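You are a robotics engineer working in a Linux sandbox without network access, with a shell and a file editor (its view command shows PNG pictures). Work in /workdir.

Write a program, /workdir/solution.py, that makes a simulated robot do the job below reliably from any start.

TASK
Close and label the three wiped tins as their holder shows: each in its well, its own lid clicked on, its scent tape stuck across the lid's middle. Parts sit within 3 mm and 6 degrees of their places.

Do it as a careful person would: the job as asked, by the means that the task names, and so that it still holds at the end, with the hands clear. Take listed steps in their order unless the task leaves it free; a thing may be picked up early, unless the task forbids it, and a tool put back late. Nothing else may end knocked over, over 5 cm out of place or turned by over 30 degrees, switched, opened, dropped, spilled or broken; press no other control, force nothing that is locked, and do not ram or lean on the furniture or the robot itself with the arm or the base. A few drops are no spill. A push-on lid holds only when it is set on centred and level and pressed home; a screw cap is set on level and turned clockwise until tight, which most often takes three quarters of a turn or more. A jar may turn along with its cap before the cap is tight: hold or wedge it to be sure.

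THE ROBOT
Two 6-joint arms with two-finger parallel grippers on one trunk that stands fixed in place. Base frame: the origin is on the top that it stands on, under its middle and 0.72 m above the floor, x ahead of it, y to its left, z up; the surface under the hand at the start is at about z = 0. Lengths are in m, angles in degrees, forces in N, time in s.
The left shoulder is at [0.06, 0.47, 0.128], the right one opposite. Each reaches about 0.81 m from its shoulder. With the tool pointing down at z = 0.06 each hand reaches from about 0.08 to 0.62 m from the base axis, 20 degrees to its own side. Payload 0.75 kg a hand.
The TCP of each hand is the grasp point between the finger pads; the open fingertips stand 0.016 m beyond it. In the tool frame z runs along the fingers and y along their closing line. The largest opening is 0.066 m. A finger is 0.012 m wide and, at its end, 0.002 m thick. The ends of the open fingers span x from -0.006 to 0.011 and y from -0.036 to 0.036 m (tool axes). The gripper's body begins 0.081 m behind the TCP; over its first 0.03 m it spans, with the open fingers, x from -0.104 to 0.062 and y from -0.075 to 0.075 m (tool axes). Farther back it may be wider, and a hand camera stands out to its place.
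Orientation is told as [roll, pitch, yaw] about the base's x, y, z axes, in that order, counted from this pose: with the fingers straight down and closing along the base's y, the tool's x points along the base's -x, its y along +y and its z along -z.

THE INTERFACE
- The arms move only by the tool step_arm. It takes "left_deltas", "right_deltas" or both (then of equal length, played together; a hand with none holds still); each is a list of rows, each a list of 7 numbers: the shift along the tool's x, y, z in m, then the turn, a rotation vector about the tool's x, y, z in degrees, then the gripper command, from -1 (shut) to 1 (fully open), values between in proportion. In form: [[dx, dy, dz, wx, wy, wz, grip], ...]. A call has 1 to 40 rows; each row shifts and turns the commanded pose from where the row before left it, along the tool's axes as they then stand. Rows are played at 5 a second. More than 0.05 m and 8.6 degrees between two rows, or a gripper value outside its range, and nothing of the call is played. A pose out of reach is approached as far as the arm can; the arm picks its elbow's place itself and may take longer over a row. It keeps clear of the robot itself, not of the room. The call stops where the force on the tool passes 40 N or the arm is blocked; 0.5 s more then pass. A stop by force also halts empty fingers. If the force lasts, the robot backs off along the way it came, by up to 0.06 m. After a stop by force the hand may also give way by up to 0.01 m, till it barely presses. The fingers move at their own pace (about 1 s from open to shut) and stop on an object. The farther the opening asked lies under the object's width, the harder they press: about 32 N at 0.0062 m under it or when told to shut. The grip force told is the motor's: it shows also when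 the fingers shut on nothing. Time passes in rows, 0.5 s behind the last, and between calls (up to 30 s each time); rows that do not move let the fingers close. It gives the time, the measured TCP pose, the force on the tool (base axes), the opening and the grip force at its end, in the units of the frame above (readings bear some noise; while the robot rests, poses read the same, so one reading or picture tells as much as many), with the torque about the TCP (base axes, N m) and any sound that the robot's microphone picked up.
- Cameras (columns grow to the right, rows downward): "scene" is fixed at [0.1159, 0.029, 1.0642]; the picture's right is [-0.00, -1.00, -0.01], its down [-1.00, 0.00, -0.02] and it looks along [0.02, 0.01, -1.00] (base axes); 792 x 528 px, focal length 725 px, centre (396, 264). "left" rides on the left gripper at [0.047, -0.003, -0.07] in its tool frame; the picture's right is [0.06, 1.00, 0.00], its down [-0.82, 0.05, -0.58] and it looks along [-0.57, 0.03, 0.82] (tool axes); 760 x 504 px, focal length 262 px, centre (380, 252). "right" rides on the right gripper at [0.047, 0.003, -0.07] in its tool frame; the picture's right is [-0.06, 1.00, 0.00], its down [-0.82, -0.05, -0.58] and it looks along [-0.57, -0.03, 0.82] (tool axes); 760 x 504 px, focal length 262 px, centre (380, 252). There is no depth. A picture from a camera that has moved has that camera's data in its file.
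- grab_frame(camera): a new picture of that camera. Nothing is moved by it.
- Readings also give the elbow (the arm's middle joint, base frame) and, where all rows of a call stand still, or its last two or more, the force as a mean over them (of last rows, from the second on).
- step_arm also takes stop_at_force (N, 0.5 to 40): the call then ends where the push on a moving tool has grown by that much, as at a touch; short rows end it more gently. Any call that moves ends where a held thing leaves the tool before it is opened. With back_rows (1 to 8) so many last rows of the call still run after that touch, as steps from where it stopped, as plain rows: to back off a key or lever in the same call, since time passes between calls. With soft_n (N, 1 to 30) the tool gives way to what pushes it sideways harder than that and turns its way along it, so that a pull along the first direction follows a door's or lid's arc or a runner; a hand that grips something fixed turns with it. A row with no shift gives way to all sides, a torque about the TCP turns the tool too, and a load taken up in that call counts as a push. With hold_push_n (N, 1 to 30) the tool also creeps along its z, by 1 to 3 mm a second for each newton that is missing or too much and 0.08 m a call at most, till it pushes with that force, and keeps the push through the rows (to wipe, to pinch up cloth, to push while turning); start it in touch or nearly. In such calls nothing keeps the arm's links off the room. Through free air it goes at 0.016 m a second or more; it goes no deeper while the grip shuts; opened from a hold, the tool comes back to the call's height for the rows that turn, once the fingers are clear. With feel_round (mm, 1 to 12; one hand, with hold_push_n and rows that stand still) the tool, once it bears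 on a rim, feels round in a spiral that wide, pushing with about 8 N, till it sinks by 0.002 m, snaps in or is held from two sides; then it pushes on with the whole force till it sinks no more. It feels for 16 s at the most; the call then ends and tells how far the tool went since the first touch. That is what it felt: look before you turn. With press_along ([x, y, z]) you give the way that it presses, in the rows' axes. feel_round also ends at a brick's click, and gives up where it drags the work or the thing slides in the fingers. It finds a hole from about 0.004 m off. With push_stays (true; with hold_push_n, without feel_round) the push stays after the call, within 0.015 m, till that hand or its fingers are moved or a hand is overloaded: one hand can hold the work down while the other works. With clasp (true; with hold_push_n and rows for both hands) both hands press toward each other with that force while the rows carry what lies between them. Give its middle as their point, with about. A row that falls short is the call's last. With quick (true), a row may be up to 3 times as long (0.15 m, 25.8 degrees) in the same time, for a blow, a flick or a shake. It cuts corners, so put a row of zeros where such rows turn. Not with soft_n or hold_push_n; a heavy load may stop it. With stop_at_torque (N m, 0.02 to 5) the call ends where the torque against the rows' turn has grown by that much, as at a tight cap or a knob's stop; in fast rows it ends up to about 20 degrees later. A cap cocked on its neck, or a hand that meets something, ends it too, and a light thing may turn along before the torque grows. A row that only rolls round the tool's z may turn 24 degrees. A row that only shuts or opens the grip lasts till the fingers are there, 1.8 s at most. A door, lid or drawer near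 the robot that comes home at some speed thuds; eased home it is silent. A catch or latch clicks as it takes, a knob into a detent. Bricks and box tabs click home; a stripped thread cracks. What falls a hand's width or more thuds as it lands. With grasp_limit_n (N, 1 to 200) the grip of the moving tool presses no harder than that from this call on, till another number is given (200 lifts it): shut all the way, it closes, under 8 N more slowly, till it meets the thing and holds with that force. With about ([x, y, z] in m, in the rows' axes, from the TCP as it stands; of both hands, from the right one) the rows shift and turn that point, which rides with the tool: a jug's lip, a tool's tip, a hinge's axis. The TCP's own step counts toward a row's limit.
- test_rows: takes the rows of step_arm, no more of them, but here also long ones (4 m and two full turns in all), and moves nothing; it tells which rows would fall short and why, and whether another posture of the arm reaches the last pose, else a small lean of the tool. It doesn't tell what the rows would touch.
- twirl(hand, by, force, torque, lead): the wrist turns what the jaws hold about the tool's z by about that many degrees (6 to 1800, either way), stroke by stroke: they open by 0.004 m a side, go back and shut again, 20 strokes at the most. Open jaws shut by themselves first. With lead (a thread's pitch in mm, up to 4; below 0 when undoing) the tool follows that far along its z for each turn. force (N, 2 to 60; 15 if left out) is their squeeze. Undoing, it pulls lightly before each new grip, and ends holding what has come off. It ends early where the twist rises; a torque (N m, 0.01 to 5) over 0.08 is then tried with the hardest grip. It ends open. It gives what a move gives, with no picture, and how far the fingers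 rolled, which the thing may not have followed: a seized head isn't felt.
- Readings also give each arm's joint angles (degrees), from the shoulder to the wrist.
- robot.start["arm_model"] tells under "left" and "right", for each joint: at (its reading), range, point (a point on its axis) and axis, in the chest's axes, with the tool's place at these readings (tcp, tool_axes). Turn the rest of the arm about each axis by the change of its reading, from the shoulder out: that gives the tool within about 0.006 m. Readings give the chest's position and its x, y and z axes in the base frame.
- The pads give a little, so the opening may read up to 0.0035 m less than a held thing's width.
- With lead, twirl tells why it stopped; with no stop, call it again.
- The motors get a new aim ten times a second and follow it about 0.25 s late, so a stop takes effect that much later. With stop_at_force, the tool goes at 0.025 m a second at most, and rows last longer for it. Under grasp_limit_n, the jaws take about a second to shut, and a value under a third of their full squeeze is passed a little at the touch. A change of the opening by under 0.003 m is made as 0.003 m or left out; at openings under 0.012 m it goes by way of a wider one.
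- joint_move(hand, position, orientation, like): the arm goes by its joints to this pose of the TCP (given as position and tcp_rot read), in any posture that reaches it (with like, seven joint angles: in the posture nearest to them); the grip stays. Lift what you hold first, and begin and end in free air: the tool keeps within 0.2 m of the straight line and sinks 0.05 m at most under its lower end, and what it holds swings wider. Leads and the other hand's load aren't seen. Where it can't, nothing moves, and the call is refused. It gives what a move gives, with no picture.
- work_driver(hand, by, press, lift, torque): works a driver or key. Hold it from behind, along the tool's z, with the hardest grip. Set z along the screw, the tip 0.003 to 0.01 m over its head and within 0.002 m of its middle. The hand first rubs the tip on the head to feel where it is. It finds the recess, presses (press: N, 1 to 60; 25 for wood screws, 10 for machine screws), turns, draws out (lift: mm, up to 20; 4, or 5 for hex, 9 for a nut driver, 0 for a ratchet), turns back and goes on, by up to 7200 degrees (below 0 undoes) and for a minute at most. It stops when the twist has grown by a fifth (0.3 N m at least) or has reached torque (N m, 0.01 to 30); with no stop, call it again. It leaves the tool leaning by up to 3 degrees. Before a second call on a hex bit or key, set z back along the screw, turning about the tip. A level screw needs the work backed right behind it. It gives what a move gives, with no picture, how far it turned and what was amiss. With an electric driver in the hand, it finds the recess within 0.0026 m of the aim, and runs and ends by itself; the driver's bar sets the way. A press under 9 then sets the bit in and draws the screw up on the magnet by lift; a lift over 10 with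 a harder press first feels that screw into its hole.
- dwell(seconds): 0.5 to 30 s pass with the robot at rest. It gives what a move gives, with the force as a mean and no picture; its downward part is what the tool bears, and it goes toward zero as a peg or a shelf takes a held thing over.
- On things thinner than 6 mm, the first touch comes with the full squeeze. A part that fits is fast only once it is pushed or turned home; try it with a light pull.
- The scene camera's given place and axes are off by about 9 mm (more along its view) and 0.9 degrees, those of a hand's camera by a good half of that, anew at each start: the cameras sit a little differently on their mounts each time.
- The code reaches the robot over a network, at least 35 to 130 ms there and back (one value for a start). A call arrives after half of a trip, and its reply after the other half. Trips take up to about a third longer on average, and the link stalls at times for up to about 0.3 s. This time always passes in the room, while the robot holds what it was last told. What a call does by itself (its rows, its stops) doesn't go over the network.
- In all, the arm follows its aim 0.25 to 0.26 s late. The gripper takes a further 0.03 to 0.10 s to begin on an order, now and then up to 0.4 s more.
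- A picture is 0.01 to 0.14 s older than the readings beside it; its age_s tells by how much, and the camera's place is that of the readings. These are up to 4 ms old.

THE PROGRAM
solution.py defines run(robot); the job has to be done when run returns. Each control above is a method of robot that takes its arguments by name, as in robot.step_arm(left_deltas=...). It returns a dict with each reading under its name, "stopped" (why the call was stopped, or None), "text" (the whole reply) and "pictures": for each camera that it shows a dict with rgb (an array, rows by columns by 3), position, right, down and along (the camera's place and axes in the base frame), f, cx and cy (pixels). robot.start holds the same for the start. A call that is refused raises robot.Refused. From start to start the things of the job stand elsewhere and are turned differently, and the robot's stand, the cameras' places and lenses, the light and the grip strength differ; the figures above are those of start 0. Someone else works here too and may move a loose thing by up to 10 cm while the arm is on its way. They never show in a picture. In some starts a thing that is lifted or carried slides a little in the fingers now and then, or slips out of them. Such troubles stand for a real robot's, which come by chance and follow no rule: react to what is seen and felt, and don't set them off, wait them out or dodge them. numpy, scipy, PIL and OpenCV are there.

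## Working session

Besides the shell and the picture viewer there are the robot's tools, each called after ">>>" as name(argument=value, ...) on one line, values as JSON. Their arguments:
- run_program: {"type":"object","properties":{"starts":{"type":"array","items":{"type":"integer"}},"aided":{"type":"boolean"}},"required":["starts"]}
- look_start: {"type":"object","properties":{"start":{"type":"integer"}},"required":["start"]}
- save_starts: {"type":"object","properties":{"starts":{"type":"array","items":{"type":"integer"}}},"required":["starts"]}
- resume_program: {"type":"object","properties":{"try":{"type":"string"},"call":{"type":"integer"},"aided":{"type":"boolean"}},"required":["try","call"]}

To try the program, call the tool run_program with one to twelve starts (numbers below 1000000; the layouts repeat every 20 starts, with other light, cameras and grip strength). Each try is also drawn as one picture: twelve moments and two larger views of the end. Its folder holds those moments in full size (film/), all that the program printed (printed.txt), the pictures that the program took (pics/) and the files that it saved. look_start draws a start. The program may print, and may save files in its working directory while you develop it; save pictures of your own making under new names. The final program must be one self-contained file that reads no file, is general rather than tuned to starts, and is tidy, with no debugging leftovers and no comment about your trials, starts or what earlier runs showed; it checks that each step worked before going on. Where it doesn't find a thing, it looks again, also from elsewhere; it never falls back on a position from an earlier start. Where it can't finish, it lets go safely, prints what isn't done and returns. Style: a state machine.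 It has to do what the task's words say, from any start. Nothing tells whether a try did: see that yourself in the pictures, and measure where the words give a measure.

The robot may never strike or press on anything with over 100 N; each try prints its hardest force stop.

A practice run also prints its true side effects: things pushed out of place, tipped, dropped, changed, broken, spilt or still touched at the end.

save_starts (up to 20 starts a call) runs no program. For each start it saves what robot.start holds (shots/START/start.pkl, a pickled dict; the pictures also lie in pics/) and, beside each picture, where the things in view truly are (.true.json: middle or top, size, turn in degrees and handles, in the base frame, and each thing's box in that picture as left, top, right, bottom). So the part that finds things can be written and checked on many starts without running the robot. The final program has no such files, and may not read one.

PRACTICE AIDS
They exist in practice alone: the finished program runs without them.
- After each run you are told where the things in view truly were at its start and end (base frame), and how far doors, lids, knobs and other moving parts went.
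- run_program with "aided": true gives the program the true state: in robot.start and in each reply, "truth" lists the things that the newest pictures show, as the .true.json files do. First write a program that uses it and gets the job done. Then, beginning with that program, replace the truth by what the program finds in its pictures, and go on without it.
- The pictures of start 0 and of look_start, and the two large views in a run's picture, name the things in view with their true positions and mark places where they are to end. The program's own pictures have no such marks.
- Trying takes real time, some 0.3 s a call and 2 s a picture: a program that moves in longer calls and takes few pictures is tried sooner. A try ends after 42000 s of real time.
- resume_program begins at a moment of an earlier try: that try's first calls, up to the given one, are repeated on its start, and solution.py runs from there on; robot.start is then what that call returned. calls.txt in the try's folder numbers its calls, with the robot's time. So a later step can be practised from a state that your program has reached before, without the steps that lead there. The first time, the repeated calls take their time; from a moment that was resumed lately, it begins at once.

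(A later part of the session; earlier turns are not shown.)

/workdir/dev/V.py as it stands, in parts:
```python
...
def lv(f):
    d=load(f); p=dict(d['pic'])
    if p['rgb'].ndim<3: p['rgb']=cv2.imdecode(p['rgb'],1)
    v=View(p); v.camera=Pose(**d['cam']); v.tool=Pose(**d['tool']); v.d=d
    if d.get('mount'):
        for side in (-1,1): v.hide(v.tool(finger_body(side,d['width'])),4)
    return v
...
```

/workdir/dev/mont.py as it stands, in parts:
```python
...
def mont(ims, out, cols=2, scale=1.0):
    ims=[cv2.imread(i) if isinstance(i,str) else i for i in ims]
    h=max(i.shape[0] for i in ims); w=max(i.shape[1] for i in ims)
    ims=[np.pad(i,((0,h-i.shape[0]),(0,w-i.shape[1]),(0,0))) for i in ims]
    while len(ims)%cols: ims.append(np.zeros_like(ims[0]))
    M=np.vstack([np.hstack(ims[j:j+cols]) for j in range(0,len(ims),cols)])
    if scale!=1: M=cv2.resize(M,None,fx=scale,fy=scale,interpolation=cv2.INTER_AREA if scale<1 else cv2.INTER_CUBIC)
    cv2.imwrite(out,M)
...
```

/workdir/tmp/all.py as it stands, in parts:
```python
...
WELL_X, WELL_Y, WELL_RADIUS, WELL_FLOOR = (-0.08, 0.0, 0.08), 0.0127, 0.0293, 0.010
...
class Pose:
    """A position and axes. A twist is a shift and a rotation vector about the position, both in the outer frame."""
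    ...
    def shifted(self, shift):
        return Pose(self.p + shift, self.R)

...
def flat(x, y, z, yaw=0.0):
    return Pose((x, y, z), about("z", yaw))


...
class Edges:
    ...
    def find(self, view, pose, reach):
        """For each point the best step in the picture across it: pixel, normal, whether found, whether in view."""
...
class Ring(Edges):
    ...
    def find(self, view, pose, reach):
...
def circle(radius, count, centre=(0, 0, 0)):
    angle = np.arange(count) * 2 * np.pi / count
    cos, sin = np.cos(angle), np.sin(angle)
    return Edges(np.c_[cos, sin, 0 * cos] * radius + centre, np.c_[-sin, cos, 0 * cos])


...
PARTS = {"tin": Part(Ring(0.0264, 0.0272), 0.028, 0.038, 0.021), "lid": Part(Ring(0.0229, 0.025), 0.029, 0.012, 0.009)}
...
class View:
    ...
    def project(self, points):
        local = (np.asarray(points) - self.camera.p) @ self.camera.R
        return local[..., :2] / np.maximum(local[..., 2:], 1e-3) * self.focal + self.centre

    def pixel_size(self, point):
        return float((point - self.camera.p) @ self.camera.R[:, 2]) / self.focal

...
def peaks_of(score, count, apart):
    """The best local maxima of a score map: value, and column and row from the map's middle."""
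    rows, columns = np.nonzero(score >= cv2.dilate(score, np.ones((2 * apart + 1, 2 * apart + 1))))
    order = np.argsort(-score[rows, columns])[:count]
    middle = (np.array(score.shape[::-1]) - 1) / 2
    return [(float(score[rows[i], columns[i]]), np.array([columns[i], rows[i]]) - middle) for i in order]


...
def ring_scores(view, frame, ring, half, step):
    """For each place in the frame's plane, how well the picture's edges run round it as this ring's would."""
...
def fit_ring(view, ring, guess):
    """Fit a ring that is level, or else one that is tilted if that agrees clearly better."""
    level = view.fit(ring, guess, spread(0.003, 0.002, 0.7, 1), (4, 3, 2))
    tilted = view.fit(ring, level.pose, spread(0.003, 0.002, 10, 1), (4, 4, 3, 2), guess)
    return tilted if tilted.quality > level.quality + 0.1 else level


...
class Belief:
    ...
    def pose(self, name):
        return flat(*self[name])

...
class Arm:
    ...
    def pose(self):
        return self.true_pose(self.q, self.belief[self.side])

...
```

```bash
cd /workdir && cat src/p5_job.py dev/dbg.py
```

```text
# ---------------------------------------------------------------- the job

TRAVEL = 0.1            # height of the fingertips on the way, when empty
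CARRY = 0.062           # height of a carried tin's or lid's bottom
TAPE_TRAVEL = 0.125
TAPE_SLIDE = 0.0025     # how far a tape's far end slides on the lid before it sticks
TRIES = 5
STEPS = ("tin", "lid", "tape")
UNDONE = {"tin": "isn't in its well", "lid": "isn't closed", "tape": "isn't labelled"}


def tape_axes(azimuth, tilt, swing):
    """Tool axes with one finger over the other, pointing down by tilt along the azimuth, and swung in the pads' plane."""
    return about("z", azimuth) @ about("y", tilt - 90) @ about("z", 90) @ DOWNWARD @ about("y", swing)


def pin_axes(azimuth):
    """Tool axes of the left hand where it faces the right one, leaning away from it."""
    return about("z", azimuth) @ about("y", 30) @ about("z", -90) @ DOWNWARD


class Job:
    """The state machine: each state does one step, checks it, and returns the next state."""

    def __init__(self, robot):
        self.robot, self.belief = robot, Belief()
        self.left, self.right = Arm(robot, "left", self.belief), Arm(robot, "right", self.belief)
        self.left.other, self.right.other = self.right, self.left
        self.scene = Scene(robot, self.belief, self.left, self.right)
        self.done, self.failures = set(), collections.Counter()
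        self.name = self.held = self.source = self.swing = self.azimuth = None

    def run(self):
        state = self.survey
        while state:
            try:
                state = state()
            except (Trouble, self.robot.Refused) as trouble:
                print(f"{state.__name__}: {trouble}")
                self.failures[self.name] += 1
                state = self.recover if self.failures[self.name] <= TRIES + 2 else self.report

    # helpers

    def park(self, arm, y=0.42):
        arm.rise(TAPE_TRAVEL)
        arm.move(hand_at((0.24, y if arm is self.left else -y, 0.2), DOWNWARD))

    def roomiest_yaw(self, spot, tip_height, liked):
        """The left hand's yaw at which its open fingers are farthest from the other tins and lids."""
        others = [(self.belief.pose(name).p, PARTS[name[0]].radius) for name in itertools.product(PARTS, range(3))]
        others = [(top, radius) for top, radius in others if top[2] > tip_height - 0.003 and norm((top - spot)[:2]) > 0.03]

        def room(yaw):
            gaps = [0.012]
            for top, radius in others:
                depth = max(top[2] - tip_height, 0)
                offset = abs((top - spot) @ about("z", yaw))[:2] - (0.006 + 0.35 * depth, 0.035 + 0.52 * depth)
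                gaps.append(norm(np.maximum(offset, 0)) - radius)
            return min(gaps) - 0.00004 * abs(yaw - liked)

        return max(range(liked - 90, liked + 76, 15), key=room)

    def left_view(self):
        """A view of the left camera; a tin or lid in that hand is measured, and masked."""
        arm, kind = self.left, self.name[0]
        view = HandView(arm)
        if self.held and kind in PARTS:
            held = self.scene.see_held(view, kind, self.held)
            if held is None or arm.width < 2 * PARTS[kind].radius - 0.0045:
                raise Trouble(f"the {kind} has slipped")
            self.held = held
            view.hide(cylinder(arm.pose @ held, PARTS[kind]))
        return view

    def sight_well(self, hand, sighted):
        """Bring the left hand to this pose in the well's frame and sight the well; follow the holder if it was moved."""
        arm = self.left
        for _ in range(3):
            well = self.scene.well(self.name[1], HOLDER_TOP).p
            arm.move(arm.facing(well) @ hand)
            if sighted(self.left_view()) and norm(self.scene.well(self.name[1], HOLDER_TOP).p - well) < 0.01:
                return
            self.park(arm)
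            self.scene.find_holder()
            arm.move(hand_at(self.belief.pose("holder").p + (0.02, 0, 0.15), DOWNWARD))
            self.scene.see_holder(self.left_view(), 0.12)
        raise Trouble("the well doesn't look as it should")

    def let_go(self):
        self.left.move(self.left.pose)
        self.left.grip(OPEN)
        self.held = None

    # states

    def survey(self):
        for y in (0.42, 0.55, 0.3):
            self.park(self.right, y)
            self.park(self.left, y)
            if self.scene.find_holder():
                break
        else:
            raise Trouble("the holder isn't to be found")
        self.scene.calibrate(self.right)
        self.park(self.right)
        self.scene.calibrate(self.left)
        self.scene.read_legend()
        self.left.rise(0.15)
        self.scene.find_tins_and_lids()
        return self.choose

    def choose(self):
        """Take the next step that is due: all tins, then all lids, then all tapes."""
        for before, step in zip((None,) + STEPS, STEPS):
            for number in range(3):
                self.name = step, number
                if self.name not in self.done and self.failures[self.name] < TRIES and (not before or (before, number) in self.done):
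                    return self.peel if step == "tape" else self.fetch
        return self.finish

    def fetch(self):
        """Take a tin or lid from where it stands."""
        arm, name, part = self.left, self.name, PARTS[self.name[0]]

        def over(height):
            return hand_at(self.belief.pose(name).p + UP * height, axes)

        for _ in range(3):
            top = self.belief.pose(name).p
            axes = downward(self.roomiest_yaw(top, top[2] - part.grip_depth, -15))
            arm.rise(TRAVEL)
            arm.opening = OPEN
            arm.move(over(TRAVEL - top[2]), over(0.035))
            if self.scene.see_round(HandView(arm), name, 0.015):
                arm.settle(over(0.008), 0.001)
                if self.scene.see_round(HandView(arm), name, 0.005):
                    break
            arm.rise(TRAVEL)
            self.scene.find_again(name)
        else:
            raise Trouble(f"the {name[0]} isn't where it was just seen")
        arm.settle(over(0.006), 0.001)
        arm.move(over(-part.grip_depth), pace=0.008)
        arm.settle(over(-part.grip_depth), 0.0008)
        held = arm.pose.inverse() @ Pose(self.belief.pose(name).p, axes @ DOWNWARD)
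        held.p[1] = 0
        arm.grip(2 * part.radius - 0.006)
        if arm.width < 2 * part.radius - 0.0045:
            raise Trouble(f"the fingers found no {name[0]}")
        self.held, self.source = held, arm.pose
        if name[0] == "tin":
            self.scene.filled.discard(name[1])
        arm.rise(CARRY + part.height - part.grip_depth)
        return self.seat if name[0] == "tin" else self.cap

    def again(self, state, why):
        """Repeat a state after a miss that did no harm."""
        self.failures[self.name] += 1
        if self.failures[self.name] >= TRIES:
            raise Trouble(why)
        return state

    def seat(self):
        """Lower the held tin into its well."""
        arm, number = self.left, self.name[1]
        self.sight_well(Pose((0.045, 0, 0.094)) @ self.held.inverse(), lambda view: self.scene.see_holder(view, 0.02))
        seated = arm.facing(self.scene.well(number, TIN_TOP).p)

        def tin(height):
            return seated @ Pose(UP * height) @ self.held.inverse()

        arm.move(tin(CARRY - WELL_FLOOR), tin(0.022))
        arm.settle(tin(0.016))
        arm.move(tin(-0.003), pace=0.004)
        if (arm.pose @ self.held).p[2] > TIN_TOP + 0.004:
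            arm.rise(CARRY + 0.017)
            return self.again(self.seat, "the tin doesn't go into its well")
        self.let_go()
        self.scene.filled.add(number)
        arm.rise(0.075)
        fit = self.scene.see_in_well(HandView(arm), self.name, TIN_TOP)
        if not fit or norm(fit.pose.p - seated.p) > 0.005:
            raise Trouble("the tin doesn't sit in its well")
        self.done.add(self.name)
        return self.choose

    def cap(self):
        """Hook the tilted lid over the tin's near rim, push it against the neck, and let it down level."""
        arm, tin = self.left, ("tin", self.name[1])
        self.sight_well(Pose((0.045, 0, 0.082)) @ self.held.inverse(), lambda view: self.scene.see_in_well(view, tin, TIN_TOP))
        rim = arm.facing(self.belief.pose(tin).p)

        def lid(push, depth, tilt):
            near_edge = rim @ Pose((push - NECK_RADIUS, 0, -depth), about("y", -tilt))
            return near_edge @ Pose((NECK_RADIUS, 0, PARTS["lid"].height)) @ self.held.inverse()

        arm.move(lid(-0.006, -0.014, 13), lid(-0.006, -0.003, 13), pace=0.015)
        arm.settle(lid(-0.006, -0.002, 13), 0.0007)
        arm.move(lid(-0.005, 0.0035, 13), pace=0.003)
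        arm.move(lid(0.0022, 0.0035, 13), pace=0.002)
        arm.move(lid(0.0032, 0.0035, 0), pace=0.008)
        arm.move(lid(0.0025, 0.008, 0), pace=0.002)
        if (arm.pose @ self.held).p[2] > LID_TOP + 0.006:
            arm.rise(CARRY + 0.003)
            return self.again(self.cap, "the lid doesn't go over the tin's rim")
        self.let_go()
        arm.rise(0.075)
        return self.press

    def press(self):
        """Press on the lid with shut fingers, harder step by step: on its high side until it is level, then home."""
        arm, view = self.left, HandView(self.left)
        self.scene.see_holder(view, 0.02)
        fit = self.scene.see_in_well(view, self.name, LID_TOP + 0.002, 0.002)
        if not fit or fit.pose.tilt > 8:
            raise Trouble("the lid doesn't sit on its tin")
        cocked, low_side = fit.pose.tilt > 3, fit.pose.R[:2, 2]
        spot = self.belief.pose(self.name).p[:2] - (0.018 * low_side / norm(low_side) if cocked else 0)

        def finger(height):
            return arm.facing(np.r_[spot, LID_TOP]) @ hand_at(UP * height, DOWNWARD)

        arm.grip(0)
        arm.move(finger(0.014), pace=0.01)
        arm.settle(finger(0.01), 0.001)
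        arm.snapped = False
        for depth in np.arange(0, 0.01 if cocked else 0.03, 0.003):
            q = arm.path([finger(-depth)], 0.05)[-1]
            if not arm.play([q + arm.lead(q, np.sign(q - arm.q) * [0, 1, 0, 0, 0, 0])] * 2) or arm.snapped:
                break
            if arm.reply["left_contact_force"][2] > 35:
                break
        if arm.anchored:
            arm.move(finger(0.002), pace=0.01)
        arm.rise(0.075)
        arm.grip(OPEN)
        if not arm.snapped:
            if cocked:
                return self.again(self.press, "the lid stays cocked")
            raise Trouble("the lid didn't snap")
        if not self.scene.see_in_well(HandView(arm), self.name, LID_TOP):
            raise Trouble("the lid isn't on its tin")
        self.done.add(self.name)
        return self.choose

    def laying_plan(self, swing, before=()):
        """The least awkward way for the right hand to lay a tape on the lid: its cost, azimuth and tilt."""
        lid = self.scene.well(self.name[1], LID_TOP).p

        def cost(azimuth, tilt):
            axes, tips = tape_axes(azimuth, tilt, swing), lid - about("z", azimuth)[:, 0] * 0.017
            goals = [*before, hand_at(np.r_[tips[:2], TAPE_TRAVEL], axes), hand_at(tips, axes)]
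            return self.right.awkwardness(goals) + 0.02 * abs(azimuth + swing - 40) + 0.08 * abs(tilt - 45)

        return min((cost(*way), *way) for way in itertools.product(range(-15, 91, 15), (40, 45, 52)))

    def peel(self):
        """Pinch a tape's free end and peel it off the block."""
        arm, name = self.right, self.name
        self.park(self.left)
        arm.rise(TAPE_TRAVEL)
        arm.opening = OPEN
        if name not in self.belief.index or self.failures[name]:
            self.park(arm)
            self.scene.find_tapes([number for number in range(3) if ("tape", number) not in self.done])

        def grasp(tilt, swing, back=0.0, up=0.0):
            tape = self.belief.pose(name)
            tips = tape((0.008 - TAPE_LENGTH / 2, 0, up - 0.001)) - back * tape_axes(tape.yaw, tilt, 0)[:, 2]
            return hand_at(tips, tape_axes(tape.yaw, tilt, swing))

        def approach(tilt, swing):
            return [grasp(70, swing, 0.04, 0.03), grasp(tilt + 15, swing, 0.045, 0.01), grasp(tilt, swing, 0.025), grasp(tilt, swing)]

        ways = itertools.product((35, 45, 55), (0, 15, 30))
        tilt, self.swing = min(ways, key=lambda way: arm.awkwardness(approach(*way)) + 0.04 * way[0] + 0.02 * way[1])
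        arm.opening = 0.03
        arm.move(*approach(tilt, self.swing)[:2])
        if not self.scene.see_tape(HandView(arm), name, (8, 5, 3, 2)):
            raise Trouble("the tape isn't where it was")
        arm.move(grasp(tilt, self.swing, 0.025))
        if not self.scene.see_tape(HandView(arm), name, (4, 3, 2)):
            raise Trouble("the tape isn't where it was")
        arm.opening = 0.024
        arm.settle(grasp(tilt, self.swing, 0.02), 0.001)
        arm.move(grasp(tilt, self.swing), pace=0.005)
        arm.settle(grasp(tilt, self.swing))
        arm.grip(0)
        pinched = 0.008 * np.cos(np.radians(tilt))
        self.held = Pose(TIP, about("y", -self.swing) @ tape_axes(0, 0, 0).T @ about("y", 5)) @ Pose((TAPE_LENGTH / 2 - pinched, 0, 0))
        arm.move(arm.pose.shifted(UP * (TAPE_TRAVEL - BLOCK_TOP)), pace=0.006)
        if HandView(arm).fit(TAPE_EDGES, self.belief.pose(name), spread(0.004, 0.001, 0.5, 4), (8, 5, 3, 2)).quality > 0.7:
            raise Trouble("the tape stayed on the block")
        return self.lay

    def lay(self):
        """Hold the tape over the lid, steer it by the left camera, touch its far end down and lower the rest."""
        left, right, name, lid = self.left, self.right, self.name, ("lid", self.name[1])
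        self.sight_well(hand_at((0, 0, 0.08), DOWNWARD), lambda view: self.scene.see_in_well(view, lid, LID_TOP))
        _, self.azimuth, tilt = self.laying_plan(self.swing)
        along, across = about("z", self.azimuth).T[:2]
        slope = about("z", self.azimuth) @ about("y", tilt + 5)
        left.move(hand_at(self.belief.pose(lid).p + along * 0.03 + UP * 0.055, pin_axes(self.azimuth)))
        self.scene.see_round(HandView(left), lid, 0.004)

        def hover(height):
            far_end = self.belief.pose(lid)((0, 0, height)) + along * (TAPE_LENGTH / 2 - TAPE_SLIDE)
            return Pose(far_end, slope) @ Pose((-TAPE_LENGTH / 2, 0, 0)) @ self.held.inverse()

        right.move(hover(0.045).shifted(-along * 0.03), hover(0.02).shifted(-along * 0.01), hover(0.012))
        for attempt in range(5):
            view = HandView(left)
            tape = self.scene.track_tape(view, name, right.pose @ self.held, np.r_[0.001, 0.001, 0.0015, np.radians([2, 3, 2])])
            if tape is None:
                raise Trouble("the tape isn't in the fingers")
            self.held = right.pose.inverse() @ tape
            miss = right.pose.twist_to(hover(0.008))
            if attempt and norm(miss[:2]) < 0.0008 and norm(miss[3:]) < 0.06:
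                break
            right.settle(hover(0.008))
        start, free = hover(0), TAPE_LENGTH / 2 - self.held.inverse()(TIP)[0]
        top = start(TIP)[2] - LID_TOP
        heights = np.linspace(top - 0.002, 0.005, 8)
        backs = np.sqrt(free ** 2 - heights ** 2) - np.sqrt(free ** 2 - top ** 2) - 0.0018
        right.move(start, *(start.shifted(UP * (height - top) - along * max(back, 0)) for height, back in zip(heights, backs)), pace=0.003)
        return self.rub

    def rub(self):
        """Pin the tape with the left fingers, draw the right ones off it, and press it down all along."""
        left, right, name, lid = self.left, self.right, self.name, ("lid", self.name[1])
        along, axes, middle = about("z", self.azimuth)[:, 0], pin_axes(self.azimuth), self.belief.pose(lid).p

        def finger(offset, height):
            return hand_at(middle + along * offset + UP * height, axes)

        left.grip(0)
        left.move(finger(0.006, 0.008), pace=0.01)
        left.settle(finger(0.006, 0.006), 0.001)
        left.move(finger(0.006, -0.004), pace=0.003)
        right.opening = 0.013
        opened = right.pose @ Pose((0, 0.006 * np.sign(right.pose.R[2, 1]), 0))
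        right.move(opened, pace=0.002)
        right.move(opened.shifted(-along * 0.025), pace=0.002)
        self.held = None
        right.move(right.pose.shifted(UP * 0.05 - along * 0.02))
        left.move(finger(0.006, 0.01), pace=0.006)
        for offset in (-0.004, -0.012, -0.02, 0.013, 0.02):
            left.move(finger(offset, 0.008), pace=0.01)
            left.move(finger(offset, -0.003), finger(offset, 0.008), pace=0.004)
        left.opening = OPEN
        left.move(finger(0.01, 0.04))
        view = HandView(left)
        middle = fit_ring(view, PARTS["lid"].ring, Pose(middle)).pose.p
        tape = self.scene.track_tape(view, name, flat(*middle, self.azimuth), spread(0.001, 0.0005, 0.5, 2))
        if tape is None:
            raise Trouble("the tape isn't on the lid")
        self.done.add(name)
        off = norm((tape.p - middle)[:2])
        if off > 0.003:
            print(f"rub: the tape of well {name[1] + 1} lies {1000 * off:.1f} mm off the lid's middle")
        return self.choose

    def recover(self):
        """Put back what the left hand still holds, and get both hands clear."""
        left, right = self.left, self.right
        if self.held and self.name[0] in PARTS:
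            part = PARTS[self.name[0]]
            if left.width > 2 * part.radius - 0.0045:
                left.rise(CARRY + part.height - part.grip_depth)
                left.move(Pose((*self.source.p[:2], left.pose.p[2]), self.source.R), self.source.shifted(UP * 0.01))
                left.move(self.source, pace=0.005)
            else:
                self.belief.put(self.name, Pose((*left.pose.p[:2], part.height)), 0.03, 0.02)
            self.held = None
        left.grip(OPEN)
        left.rise(TRAVEL)
        right.rise(TAPE_TRAVEL)
        if self.held and self.failures[self.name] < TRIES:
            return self.lay
        self.held = None
        if self.name is None:
            return self.survey if self.failures[None] < 3 else self.finish
        return self.choose

    def finish(self):
        self.park(self.right)
        self.park(self.left)
        return self.report

    def report(self):
        for number in range(3):
            for step in STEPS:
                if (step, number) not in self.done:
                    print(f"Not done: the tin for well {number + 1} {UNDONE[step]}.")
        return None


def run(robot):
    Job(robot).run()
# ---- debugging wrapper (dev only)
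import pickle, sys
np.set_printoptions(precision=1,suppress=True,linewidth=200)
U=np.array([1e3,1e3,1e3,57.3,57.3,57.3])
class D: n=0; truth=None; log=None; job=None; seen={}; calls=0; t=0
def log(*a): print(f'[{D.calls} {D.t:.0f}s]',*a,file=D.log,flush=True)
def _things(name):
    T=D.truth or []; T=T['things'] if isinstance(T,dict) else T
    return [t for t in T if t['name']==name]
LABEL={'tin':'wiped tin','lid':'push lid','tape':'scent tape','holder':'tin holder'}
def near(kind,p):
    T=_things(LABEL[kind])
    if not T: return ''
    t=min(T,key=lambda t:norm((np.array(t['centre'])-p)[:2])); return f"T{np.array(t['centre'])*1e3} z{t['foot_top_z']} tilt{t['tilt']} yaw{t['yaw']}"
class Spy:
    def __init__(s,r): s.r=r; s.start=r.start; s.Refused=r.Refused
    def __getattr__(s,k):
        def f(**kw):
            r=getattr(s.r,k)(**kw); D.calls+=1; D.t=r.get('t',D.t)
            if k=='grab_frame': D.truth=r.get('truth')
            ex=[l for l in r['text'].split('\n') if 'heard' in l]
            if r.get('stopped') or ex: log('!!',k,r.get('stopped'),ex)
            return r
        return f
def wrap(cls,name,show):
    f=getattr(cls,name)
    def g(s,*a,**k):
        r=f(s,*a,**k); show(s,r,*a,**k); return r
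    g.__name__=name; setattr(cls,name,g)
def dumpview(v,r,arm):
    fr=sys._getframe(2); names=[]
    while fr:
        if type(fr.f_locals.get('self')).__name__ in ('Job','Scene') and fr.f_code.co_name not in ('run','look_down','g'): names.append(fr.f_code.co_name)
        fr=fr.f_back
    tag='_'.join(names[::-1][:2]); J=D.job
    pic=dict(v.picture); pic['rgb']=cv2.imencode('.png',np.ascontiguousarray(pic['rgb']))[1]
    pickle.dump(dict(pic=pic,cam=vars(v.camera),tool=vars(arm.pose),width=arm.width,truth=D.truth,q=arm.q,side=arm.side,mount=arm.mount and vars(arm.mount),name=J.name,held=J.held and vars(J.held),other=vars(J.right.pose),belief={k:J.belief[k] for k in J.belief.index}),open(f'{D.n:03d}_{tag}.pkl','wb')); log('view',D.n,tag); D.n+=1
wrap(HandView,'__init__',dumpview)
_fit=View.fit
def fit(s,*a,**k): D.last=_fit(s,*a,**k); D.fits=getattr(D,'fits',[])[-3:]+[D.last]; return D.last
View.fit=fit
wrap(Belief,'update',lambda s,r,v,name,seen,info: log('  upd',name,r,'surprise %.1f'%s.surprise,s[name][:3]*1e3,near(name if name=='holder' else name[0],s[name][:3])))
wrap(Scene,'see_holder',lambda s,r,*a,**k: log('  holder',r,'q %.2f'%D.last.quality,D.last.visible))
wrap(Scene,'see_round',lambda s,r,v,name,*a: log('  round',name,bool(r),'q %.2f %.2f'%(D.fits[-2].quality,D.last.quality),D.last.visible,(r or D.last).pose.p*1e3,'tilt %.1f'%D.last.pose.tilt,near(name[0],D.last.pose.p)))
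wrap(Scene,'see_tape',lambda s,r,v,name,reach: log('  tape',name,bool(r),'q %.2f'%D.last.quality,'word %.2f'%word_likeness(s.words[name[1]],word_at(v,D.last.pose,.0225,.0075))))
wrap(Scene,'see_held',lambda s,r,v,kind,held: log('  held',r and held.twist_to(r)*U,'q %.2f'%max(f.quality for f in D.fits),r and ((v.arm.pose@r).p*1e3),near(kind,v.arm.pose.p)))
wrap(Scene,'track_tape',lambda s,r,v,name,guess,sigma: log('  track',r and np.r_[guess.inverse()(r.p)*1e3,rotvec(guess.R.T@r.R)*57.3],'q %.2f'%D.last.quality,r and (r.p*1e3,round(r.tilt),round(r.yaw)),near('tape',guess.p),'lid',s.belief['lid',name[1]][:3]*1e3,near('lid',guess.p)))
wrap(Scene,'rounds_in',lambda s,r,views,kind,*a: log('  rounds',kind,*[f'\n      {x:.2f} {p.p*1e3} {np.round(c*10)}' for x,p,c in r]))
wrap(Scene,'read_legend',lambda s,r: log('  dots',[np.round(s.colours['dot',i]*10) for i in range(3)]))
wrap(Scene,'calibrate',lambda s,r,arm: log('  cal',arm.side,np.degrees(s.belief[arm.side][:6]),s.belief[arm.side][6:9]*1e3))
wrap(Job,'laying_plan',lambda s,r,*a: log('  plan',r,'swing',s.swing))
wrap(Arm,'grip',lambda s,r,o: log('  grip',s.side,o,s.width,s.reply[s.side+'_gripper_force'],s.pose(TIP)*1e3))
_play=Arm.play
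def play(s,aims):
    r=_play(s,aims); fr=sys._getframe(1)
    if fr.f_code.co_name=='press': log('  press %.3f'%fr.f_locals['depth'],s.reply['left_contact_force'],s.pose(TIP)*1e3)
    return r
Arm.play=play
wrap(Job,'again',lambda s,r,st,why: log('AGAIN',why))
D.moves=[]
_move0=Arm.move
def move0(s,*goals,**k):
    q0=s.q; r=_move0(s,*goals,**k); fr=sys._getframe(1)
    D.moves.append((D.calls,s.side,fr.f_code.co_name,fr.f_lineno,q0,s.joints_for(goals[-1],s.q),s.q,s.aim,s.pose.twist_to(goals[-1]))); return r
Arm.move=move0
def state(name):
    f=getattr(Job,name)
    def g(s):
        if name!='choose': log('==',name,s.name); pickle.dump(snapshot(s),open(f'state_{D.calls:04d}_{name}.pkl','wb'))
        try: return f(s)
        except Trouble as e: log('TROUBLE',name,e); raise
    g.__name__=name; setattr(Job,name,g)
def snapshot(J):
    P=lambda d,skip: {k:(('pose',vars(v)) if isinstance(v,Pose) else v) for k,v in d.items() if k not in skip and not callable(v) or isinstance(v,Pose)}
    return dict(job=P(vars(J),('robot','belief','left','right','scene')),belief=vars(J.belief),scene=P(vars(J.scene),('robot','belief','left','right')),left=P(vars(J.left),('robot','belief','chain','reply','other')),right=P(vars(J.right),('robot','belief','chain','reply','other')),model=J.robot.start['arm_model'],n=D.n,calls=D.calls)
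for _n in STATES if 'STATES' in globals() else ('survey','choose','fetch','seat','cap','press','peel','lay','rub','recover','finish'): state(_n)
def run(robot):
    D.log=open('log.txt','w'); R=globals().get('RESUME')
    if R: d=pickle.load(open(R,'rb')); robot.start['arm_model']=d['model']
    D.job=J=Job(Spy(robot))
    if R:
        for o,k in ((J,'job'),(J.belief,'belief'),(J.scene,'scene'),(J.left,'left'),(J.right,'right')): vars(o).update({a:(Pose(**b[1]) if isinstance(b,tuple) and b and b[0]=='pose' else b) for a,b in d[k].items()})
        D.n,D.calls=d['n'],d['calls']; J.survey=getattr(J,R.split('_')[-1][:-4])
    J.run(); pickle.dump(D.moves,open('moves.pkl','wb')); log('end',sorted(J.done),dict(J.failures))
```

```bash
cd /workdir; ls runs | tail -20; cat dev/R.py dev/V.py dev/ed.py dev/S.py dev/build.sh
```

```text
011_start0
012_start0
013_start0
014_start0
015_start0
016_start0
017_start0
018_start0
019_start0
020_start0
021_start0
022_start0
023_start0
024_start0
025_start0
026_start1
026_start10
026_start17
026_start18
027_start17
# summary of runs: python3 dev/R.py 026 [more]
import glob,sys,re,pickle,numpy as np
for run in sys.argv[1:]:
  for d in sorted(glob.glob(f'/workdir/runs/{run}_*'),key=lambda d:int(d.split('start')[1])):
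    L=open(d+'/log.txt').read().split('\n'); print('##',d.split('/')[-1],L[-2][:14],'done',L[-2].count("('")-L[-2].split('] {')[-1].count("('"),L[-2].split('] {')[-1][:-1])
    st=''
    for i,l in enumerate(L):
        if '== ' in l: st=l.split('== ')[1]
        if re.search('TROUBLE|AGAIN',l) or ('!!' in l and 'snap' not in l): print('   ',st,'|',l[:200])
        if 'track' in l and st.startswith('rub'): print('    tape',l.split('track')[1][:42],re.findall(r'T\[[^\]]*\]',l))
from S import *
def lv(f):
    d=load(f); p=dict(d['pic'])
    if p['rgb'].ndim<3: p['rgb']=cv2.imdecode(p['rgb'],1)
    v=View(p); v.camera=Pose(**d['cam']); v.tool=Pose(**d['tool']); v.d=d
    if d.get('mount'):
        for side in (-1,1): v.hide(v.tool(finger_body(side,d['width'])),4)
    return v
def vf(run,n): return glob.glob(f'/workdir/runs/{run}*/{int(n):03d}_*.pkl')[0]
if __name__=='__main__':
    # V.py run cols scale x0 y0 x1 y1 n...
    a=sys.argv; b=list(map(int,a[4:8])); s=float(a[3])
    mont([cv2.resize(lv(vf(*(n.split(':') if ':' in n else (a[1],n)))).rgb[b[1]:b[3],b[0]:b[2],::-1],None,fx=s,fy=s,interpolation=cv2.INTER_CUBIC if s>1 else cv2.INTER_AREA) for n in a[8:]],'/workdir/tmp/v.png',int(a[2]))
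class F:
    def __init__(s,p): s.p='/workdir/'+p; s.s=open(s.p).read()
    def rep(s,a,b):
        assert s.s.count(a)==1,(s.s.count(a),a)
        s.s=s.s.replace(a,b); open(s.p,'w').write(s.s)
    def between(s,a,b,new):
        i=s.s.index(a); j=s.s.index(b,i+1) if b else len(s.s); s.s=s.s[:i]+new+s.s[j:]; open(s.p,'w').write(s.s)
# loads the src parts as one module
import glob, pickle, sys, os
sys.path.insert(0,'/workdir/dev')
_parts=sorted(glob.glob('/workdir/src/p*.py'))
exec(compile('\n\n'.join(open(f).read() for f in _parts),'/workdir/tmp/all.py','exec'))
open('/workdir/tmp/all.py','w').write('\n\n'.join(open(f).read() for f in _parts))
from mont import mont
from crop import crop
np.set_printoptions(precision=2,suppress=True,linewidth=170)
def load(f): return pickle.load(open(f,'rb'))
def things(T,name): 
    T=T['things'] if isinstance(T,dict) else T
    return [t for t in T if t['name']==name]
def rpy2R(r): return Rotation.from_euler('xyz',r,degrees=True).as_matrix()@DOWNWARD
def draw(view,P,s=1,col=(0,255,0),im=None):
    if im is None: im=cv2.resize(view.rgb[...,::-1],None,fx=s,fy=s,interpolation=cv2.INTER_CUBIC)
    for u in view.project(P):
        if abs(u).max()<3000: cv2.circle(im,tuple(int(v) for v in np.round((u+.5)*s-.5)),1 if s>2.5 else 0,col,-1)
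    return im
#!/bin/sh
# build.sh [experiment files...]
cd /workdir
python3 - "$@" <<'PY'
import glob,sys
open('solution.py','w').write('\n\n'.join(open(f).read() for f in sorted(glob.glob('src/p*.py'))+sys.argv[1:]))
PY
python3 -m py_compile solution.py
```

```bash
cd /workdir && for s in 10 17 18; do echo "#### $s"; grep -n -B7 "TROUBLE press: \|TROUBLE press the lid doesn't sit\|TROUBLE fetch the lid isn't" runs/026_start$s/log.txt | cut -c1-220 | head -50; done
```

```text
#### 10
153-[199 260s]   round ('lid', 1) False q 0.52 0.56 90 [331.7 465.5  13.3] tilt 5.0 T[334. 470.  10.] z[0.004, 0.016] tilt0 yaw-100.0
154-[203 264s] view 41 fetch_find_again
155-[205 266s] view 42 fetch_find_again
156-[207 268s] view 43 fetch_find_again
157-[207 268s]   rounds lid 
158-      0.73 [331. 466.  12.] [44. -1.] 
159-      0.40 [443. 343.  16.] [49.  3.]
160:[207 268s] TROUBLE fetch the lid isn't where it was just seen
--
182-[233 300s]   round ('tin', 1) True q 0.66 0.72 61 [246.8  60.4  46.1] tilt 9.1 T[254.  64.  29.] z[0.01, 0.048] tilt0 yaw-148.0
183-[242 314s]   grip left 0.066 0.066 0.0 [249.7  54.7  45.7]
184-[244 316s] == press ('lid', 1)
185-[245 316s] view 51 press
186-[245 316s]   upd holder True surprise 0.8 [248.9  71.4  22. ] T[256.  76.  11.] z[0.0, 0.022] tilt0 yaw176.0
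187-[245 316s]   holder True q 0.93 111
188-[245 316s]   round ('lid', 1) False q 0.50 0.59 90 [248.2  59.4  52.9] tilt 3.6 T[255.  63.  45.] z[0.039, 0.051] tilt0 yaw-152.0
189:[245 316s] TROUBLE press the lid doesn't sit on its tin
--
204-[272 346s]   round ('tin', 1) True q 0.65 0.72 62 [247.2  60.4  46.4] tilt 8.3 T[254.  64.  29.] z[0.01, 0.048] tilt0 yaw-150.0
205-[285 363s]   grip left 0.066 0.066 0.1 [249.9  55.8  47.1]
206-[287 365s] == press ('lid', 1)
207-[288 365s] view 55 press
208-[288 365s]   upd holder True surprise 0.9 [248.9  71.2  22. ] T[256.  76.  11.] z[0.0, 0.022] tilt0 yaw176.0
209-[288 365s]   holder True q 0.92 119
210-[288 365s]   round ('lid', 1) False q 0.50 0.55 90 [248.5  59.1  52.6] tilt 2.5 T[255.  62.  45.] z[0.039, 0.051] tilt0 yaw158.0
211:[288 365s] TROUBLE press the lid doesn't sit on its tin
--
232-[331 414s]   round ('tin', 1) True q 0.62 0.65 68 [248.2  58.1  46.8] tilt 8.4 T[255.  62.  29.] z[0.01, 0.048] tilt0 yaw-148.0
233-[344 432s]   grip left 0.066 0.066 0.0 [250.6  54.1  47.3]
234-[346 434s] == press ('lid', 1)
235-[347 434s] view 60 press
236-[347 434s]   upd holder True surprise 1.2 [248.9  71.1  22. ] T[256.  75.  11.] z[0.0, 0.022] tilt0 yaw176.0
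237-[347 434s]   holder True q 0.92 114
238-[347 434s]   round ('lid', 1) False q 0.53 0.57 90 [248.2  58.7  53.4] tilt 3.9 T[255.  62.  45.] z[0.039, 0.051] tilt0 yaw110.0
239:[347 434s] TROUBLE press the lid doesn't sit on its tin
#### 17
108-[141 174s]   round ('tin', 0) True q 0.87 0.91 63 [233.1 217.2  47.9] tilt 3.6 T[230. 216.  29.] z[0.01, 0.048] tilt0 yaw-100.0
109-[153 190s]   grip left 0.066 0.0659 0.1 [235.5 213.9  42.2]
110-[155 192s] == press ('lid', 0)
111-[156 192s] view 27 press
112-[156 192s]   upd holder True surprise 3.4 [217.8 137.1  21.9] T[215. 136.  11.] z[0.0, 0.022] tilt0 yaw-92.0
113-[156 192s]   holder True q 0.98 114
114-[156 192s]   round ('lid', 0) False q 0.53 0.56 90 [235.7 214.3  52. ] tilt 4.6 T[232. 214.  47.] z[0.037, 0.057] tilt6 yaw-115.0
115:[156 192s] TROUBLE press the lid doesn't sit on its tin
#### 18
288-[261 342s]   round ('tin', 0) True q 0.49 0.66 57 [284.5 261.9  49.9] tilt 3.8 T[280. 255.  29.] z[0.01, 0.048] tilt0 yaw-88.0
289-[270 355s]   grip left 0.066 0.066 0.1 [285.2 259.8  42.3]
290-[272 357s] == press ('lid', 0)
291-[273 357s] view 98 press
292-[273 357s]   upd holder True surprise 0.8 [269.4 181.   22. ] T[265. 175.  11.] z[0.0, 0.022] tilt0 yaw-92.0
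293-[273 357s]   holder True q 0.69 117
294-[273 357s]   round ('lid', 0) False q 0.50 0.59 90 [284.6 260.4  51.2] tilt 5.8 T[282. 254.  45.] z[0.039, 0.051] tilt0 yaw-118.0
295:[273 357s] TROUBLE press the lid doesn't sit on its tin
--
364-[367 463s]   round ('tin', 1) True q 0.58 0.78 57 [282.8 181.9  47.1] tilt 8.3 T[279. 174.  29.] z[0.01, 0.048] tilt0 yaw-128.0
365-[374 475s]   grip left 0.066 0.066 0.0 [284.3 177.6  44.7]
366-[376 477s] == press ('lid', 1)
367-[377 477s] view 117 press
368-[377 477s]   upd holder True surprise 1.5 [269.6 181.   22. ] T[266. 174.  11.] z[0.0, 0.022] tilt0 yaw-92.0
369-[377 477s]   holder True q 0.81 133
370-[377 477s]   round ('lid', 1) False q 0.47 0.54 90 [282.1 180.7  53.1] tilt 2.1 T[279. 173.  45.] z[0.039, 0.051] tilt0 yaw-113.0
371:[377 477s] TROUBLE press the lid doesn't sit on its tin
--
395-[406 510s]   round ('lid', 1) False q 0.54 0.59 90 [282.  180.3  53. ] tilt 4.1 T[279. 173.  45.] z[0.039, 0.051] tilt0 yaw-113.0
396-[410 514s] view 128 fetch_find_again
397-[412 516s] view 129 fetch_find_again
398-[414 517s] view 130 fetch_find_again
399-[414 517s]   rounds lid 
400-      0.82 [283.9 265.9  46. ] [49.  6.] 
401-      0.62 [281.9 181.9  52. ] [43.  0.]
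402:[414 517s] TROUBLE fetch the lid isn't where it was just seen
--
438-[457 568s]   round ('tin', 1) True q 0.58 0.79 57 [282.6 180.9  46.6] tilt 6.7 T[280. 172.  29.] z[0.01, 0.048] tilt0 yaw-125.0
439-[467 583s]   grip left 0.066 0.066 0.1 [284.3 177.7  45.6]
440-[469 585s] == press ('lid', 1)
441-[470 585s] view 144 press
442-[470 585s]   upd holder True surprise 0.7 [269.6 181.1  22. ] T[266. 174.  11.] z[0.0, 0.022] tilt0 yaw-92.0
443-[470 585s]   holder True q 0.84 132
444-[470 585s]   round ('lid', 1) False q 0.46 0.55 90 [281.6 181.4  53. ] tilt 3.5 T[279. 173.  45.] z[0.039, 0.051] tilt0 yaw-137.0
445:[470 585s] TROUBLE press the lid doesn't sit on its tin
--
471-[507 624s]   round ('tin', 1) True q 0.69 0.73 59 [282.9 181.2  46.4] tilt 6.7 T[280. 173.  29.] z[0.01, 0.048] tilt0 yaw-125.0
472-[517 639s]   grip left 0.066 0.066 0.1 [282.8 178.9  44.3]
473-[519 641s] == press ('lid', 1)
474-[520 641s] view 153 press
475-[520 641s]   upd holder True surprise 0.6 [269.7 181.2  22. ] T[266. 173.  11.] z[0.0, 0.022] tilt0 yaw-92.0
476-[520 641s]   holder True q 0.68 130
477-[520 641s]   round ('lid', 1) False q 0.47 0.47 90 [282.2 180.8  53.3] tilt 4.9 T[279. 173.  45.] z[0.039, 0.051] tilt0 yaw-162.0
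478:[520 641s] TROUBLE press the lid doesn't sit on its tin
--
511-[555 686s]   round ('lid', 1) False q 0.54 0.54 90 [282.2 180.9  52.7] tilt 1.9 T[279. 173.  45.] z[0.039, 0.051] tilt0 yaw-162.0
512-[558 689s] view 169 fetch_find_again
513-[560 691s] view 170 fetch_find_again
514-[562 692s] view 171 fetch_find_again
515-[562 692s]   rounds lid 
```

```bash
cd /workdir && cat > dev/k1.py <<'EOF'
from V import *
ims=[]
for run,n in [('026_start10',51),('026_start17',27),('026_start18',98),('026_start18',153),('026_start10',40),('026_start1',27)]:
    f=[x for x in glob.glob(f'/workdir/runs/{run}/{n:03d}_*.pkl')][0]; v=lv(f); name=v.d['name']
    if name[0]!='lid': print('skip',f); continue
    b=v.d['belief']
    guess=Pose(flat(*b['holder'])((WELL_X[name[1]],WELL_Y,.03))) if 'press' in f else Pose(b[name][:3])
    ring=PARTS['lid'].ring
    score,place=peaks_of(ring_scores(v,guess,ring,.008,.0007),1,3)[0]
    fit=fit_ring(v,ring,guess.shifted((*place*.0007,0)))
    t,nrm,found,vis=ring.find(v,fit.pose,2)
    err=((v.project(fit.pose(ring.points))-t)*nrm).sum(1)
    print(f,score,fit.quality,fit.pose.tilt,found.sum(),vis.sum(),np.sqrt(np.mean(err[found]**2)),v.pixel_size(fit.pose.p)*1e3)
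    c=v.project(fit.pose.p).astype(int); s=3
    im=cv2.resize(v.rgb[...,::-1],None,fx=s,fy=s,interpolation=cv2.INTER_CUBIC)
    for u,ok in zip(t,found): cv2.circle(im,tuple(int(x) for x in (u+.5)*s-.5),1,(0,255,0) if ok else (0,0,255),-1)
    ims.append(im[max(c[1]-100,0)*s:(c[1]+100)*s,(c[0]-100)*s:(c[0]+100)*s])
mont(ims,'/workdir/tmp/v.png',3)
EOF
cd dev && python3 k1.py
```

```text
/workdir/runs/026_start10/051_press.pkl 0.634809136390686 0.5100048238646182 0.1172975575071748 79 90 0.8600601846280276 0.42211668425211774
/workdir/runs/026_start17/027_press.pkl 0.6939374208450317 0.5060913720106115 0.3014027759352499 81 90 0.8187969975963126 0.43996140907693987
/workdir/runs/026_start18/098_press.pkl 0.6992745995521545 0.49833430663703265 0.09879734973877043 80 90 0.7515182723570798 0.45703534644647537
/workdir/runs/026_start18/153_press.pkl 0.5875020623207092 0.46731523586645896 0.1954152002913596 68 90 0.8112929156363893 0.4502195995050766
/workdir/runs/026_start10/040_fetch.pkl 0.6382298469543457 0.5220927975791898 0.08213683210354045 73 90 0.6870067640344395 0.4910433494478791
/workdir/runs/026_start1/027_press.pkl 0.6948977708816528 0.7235711352030573 0.2865249577290999 85 90 0.554885336694916 0.46185457661562157
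```

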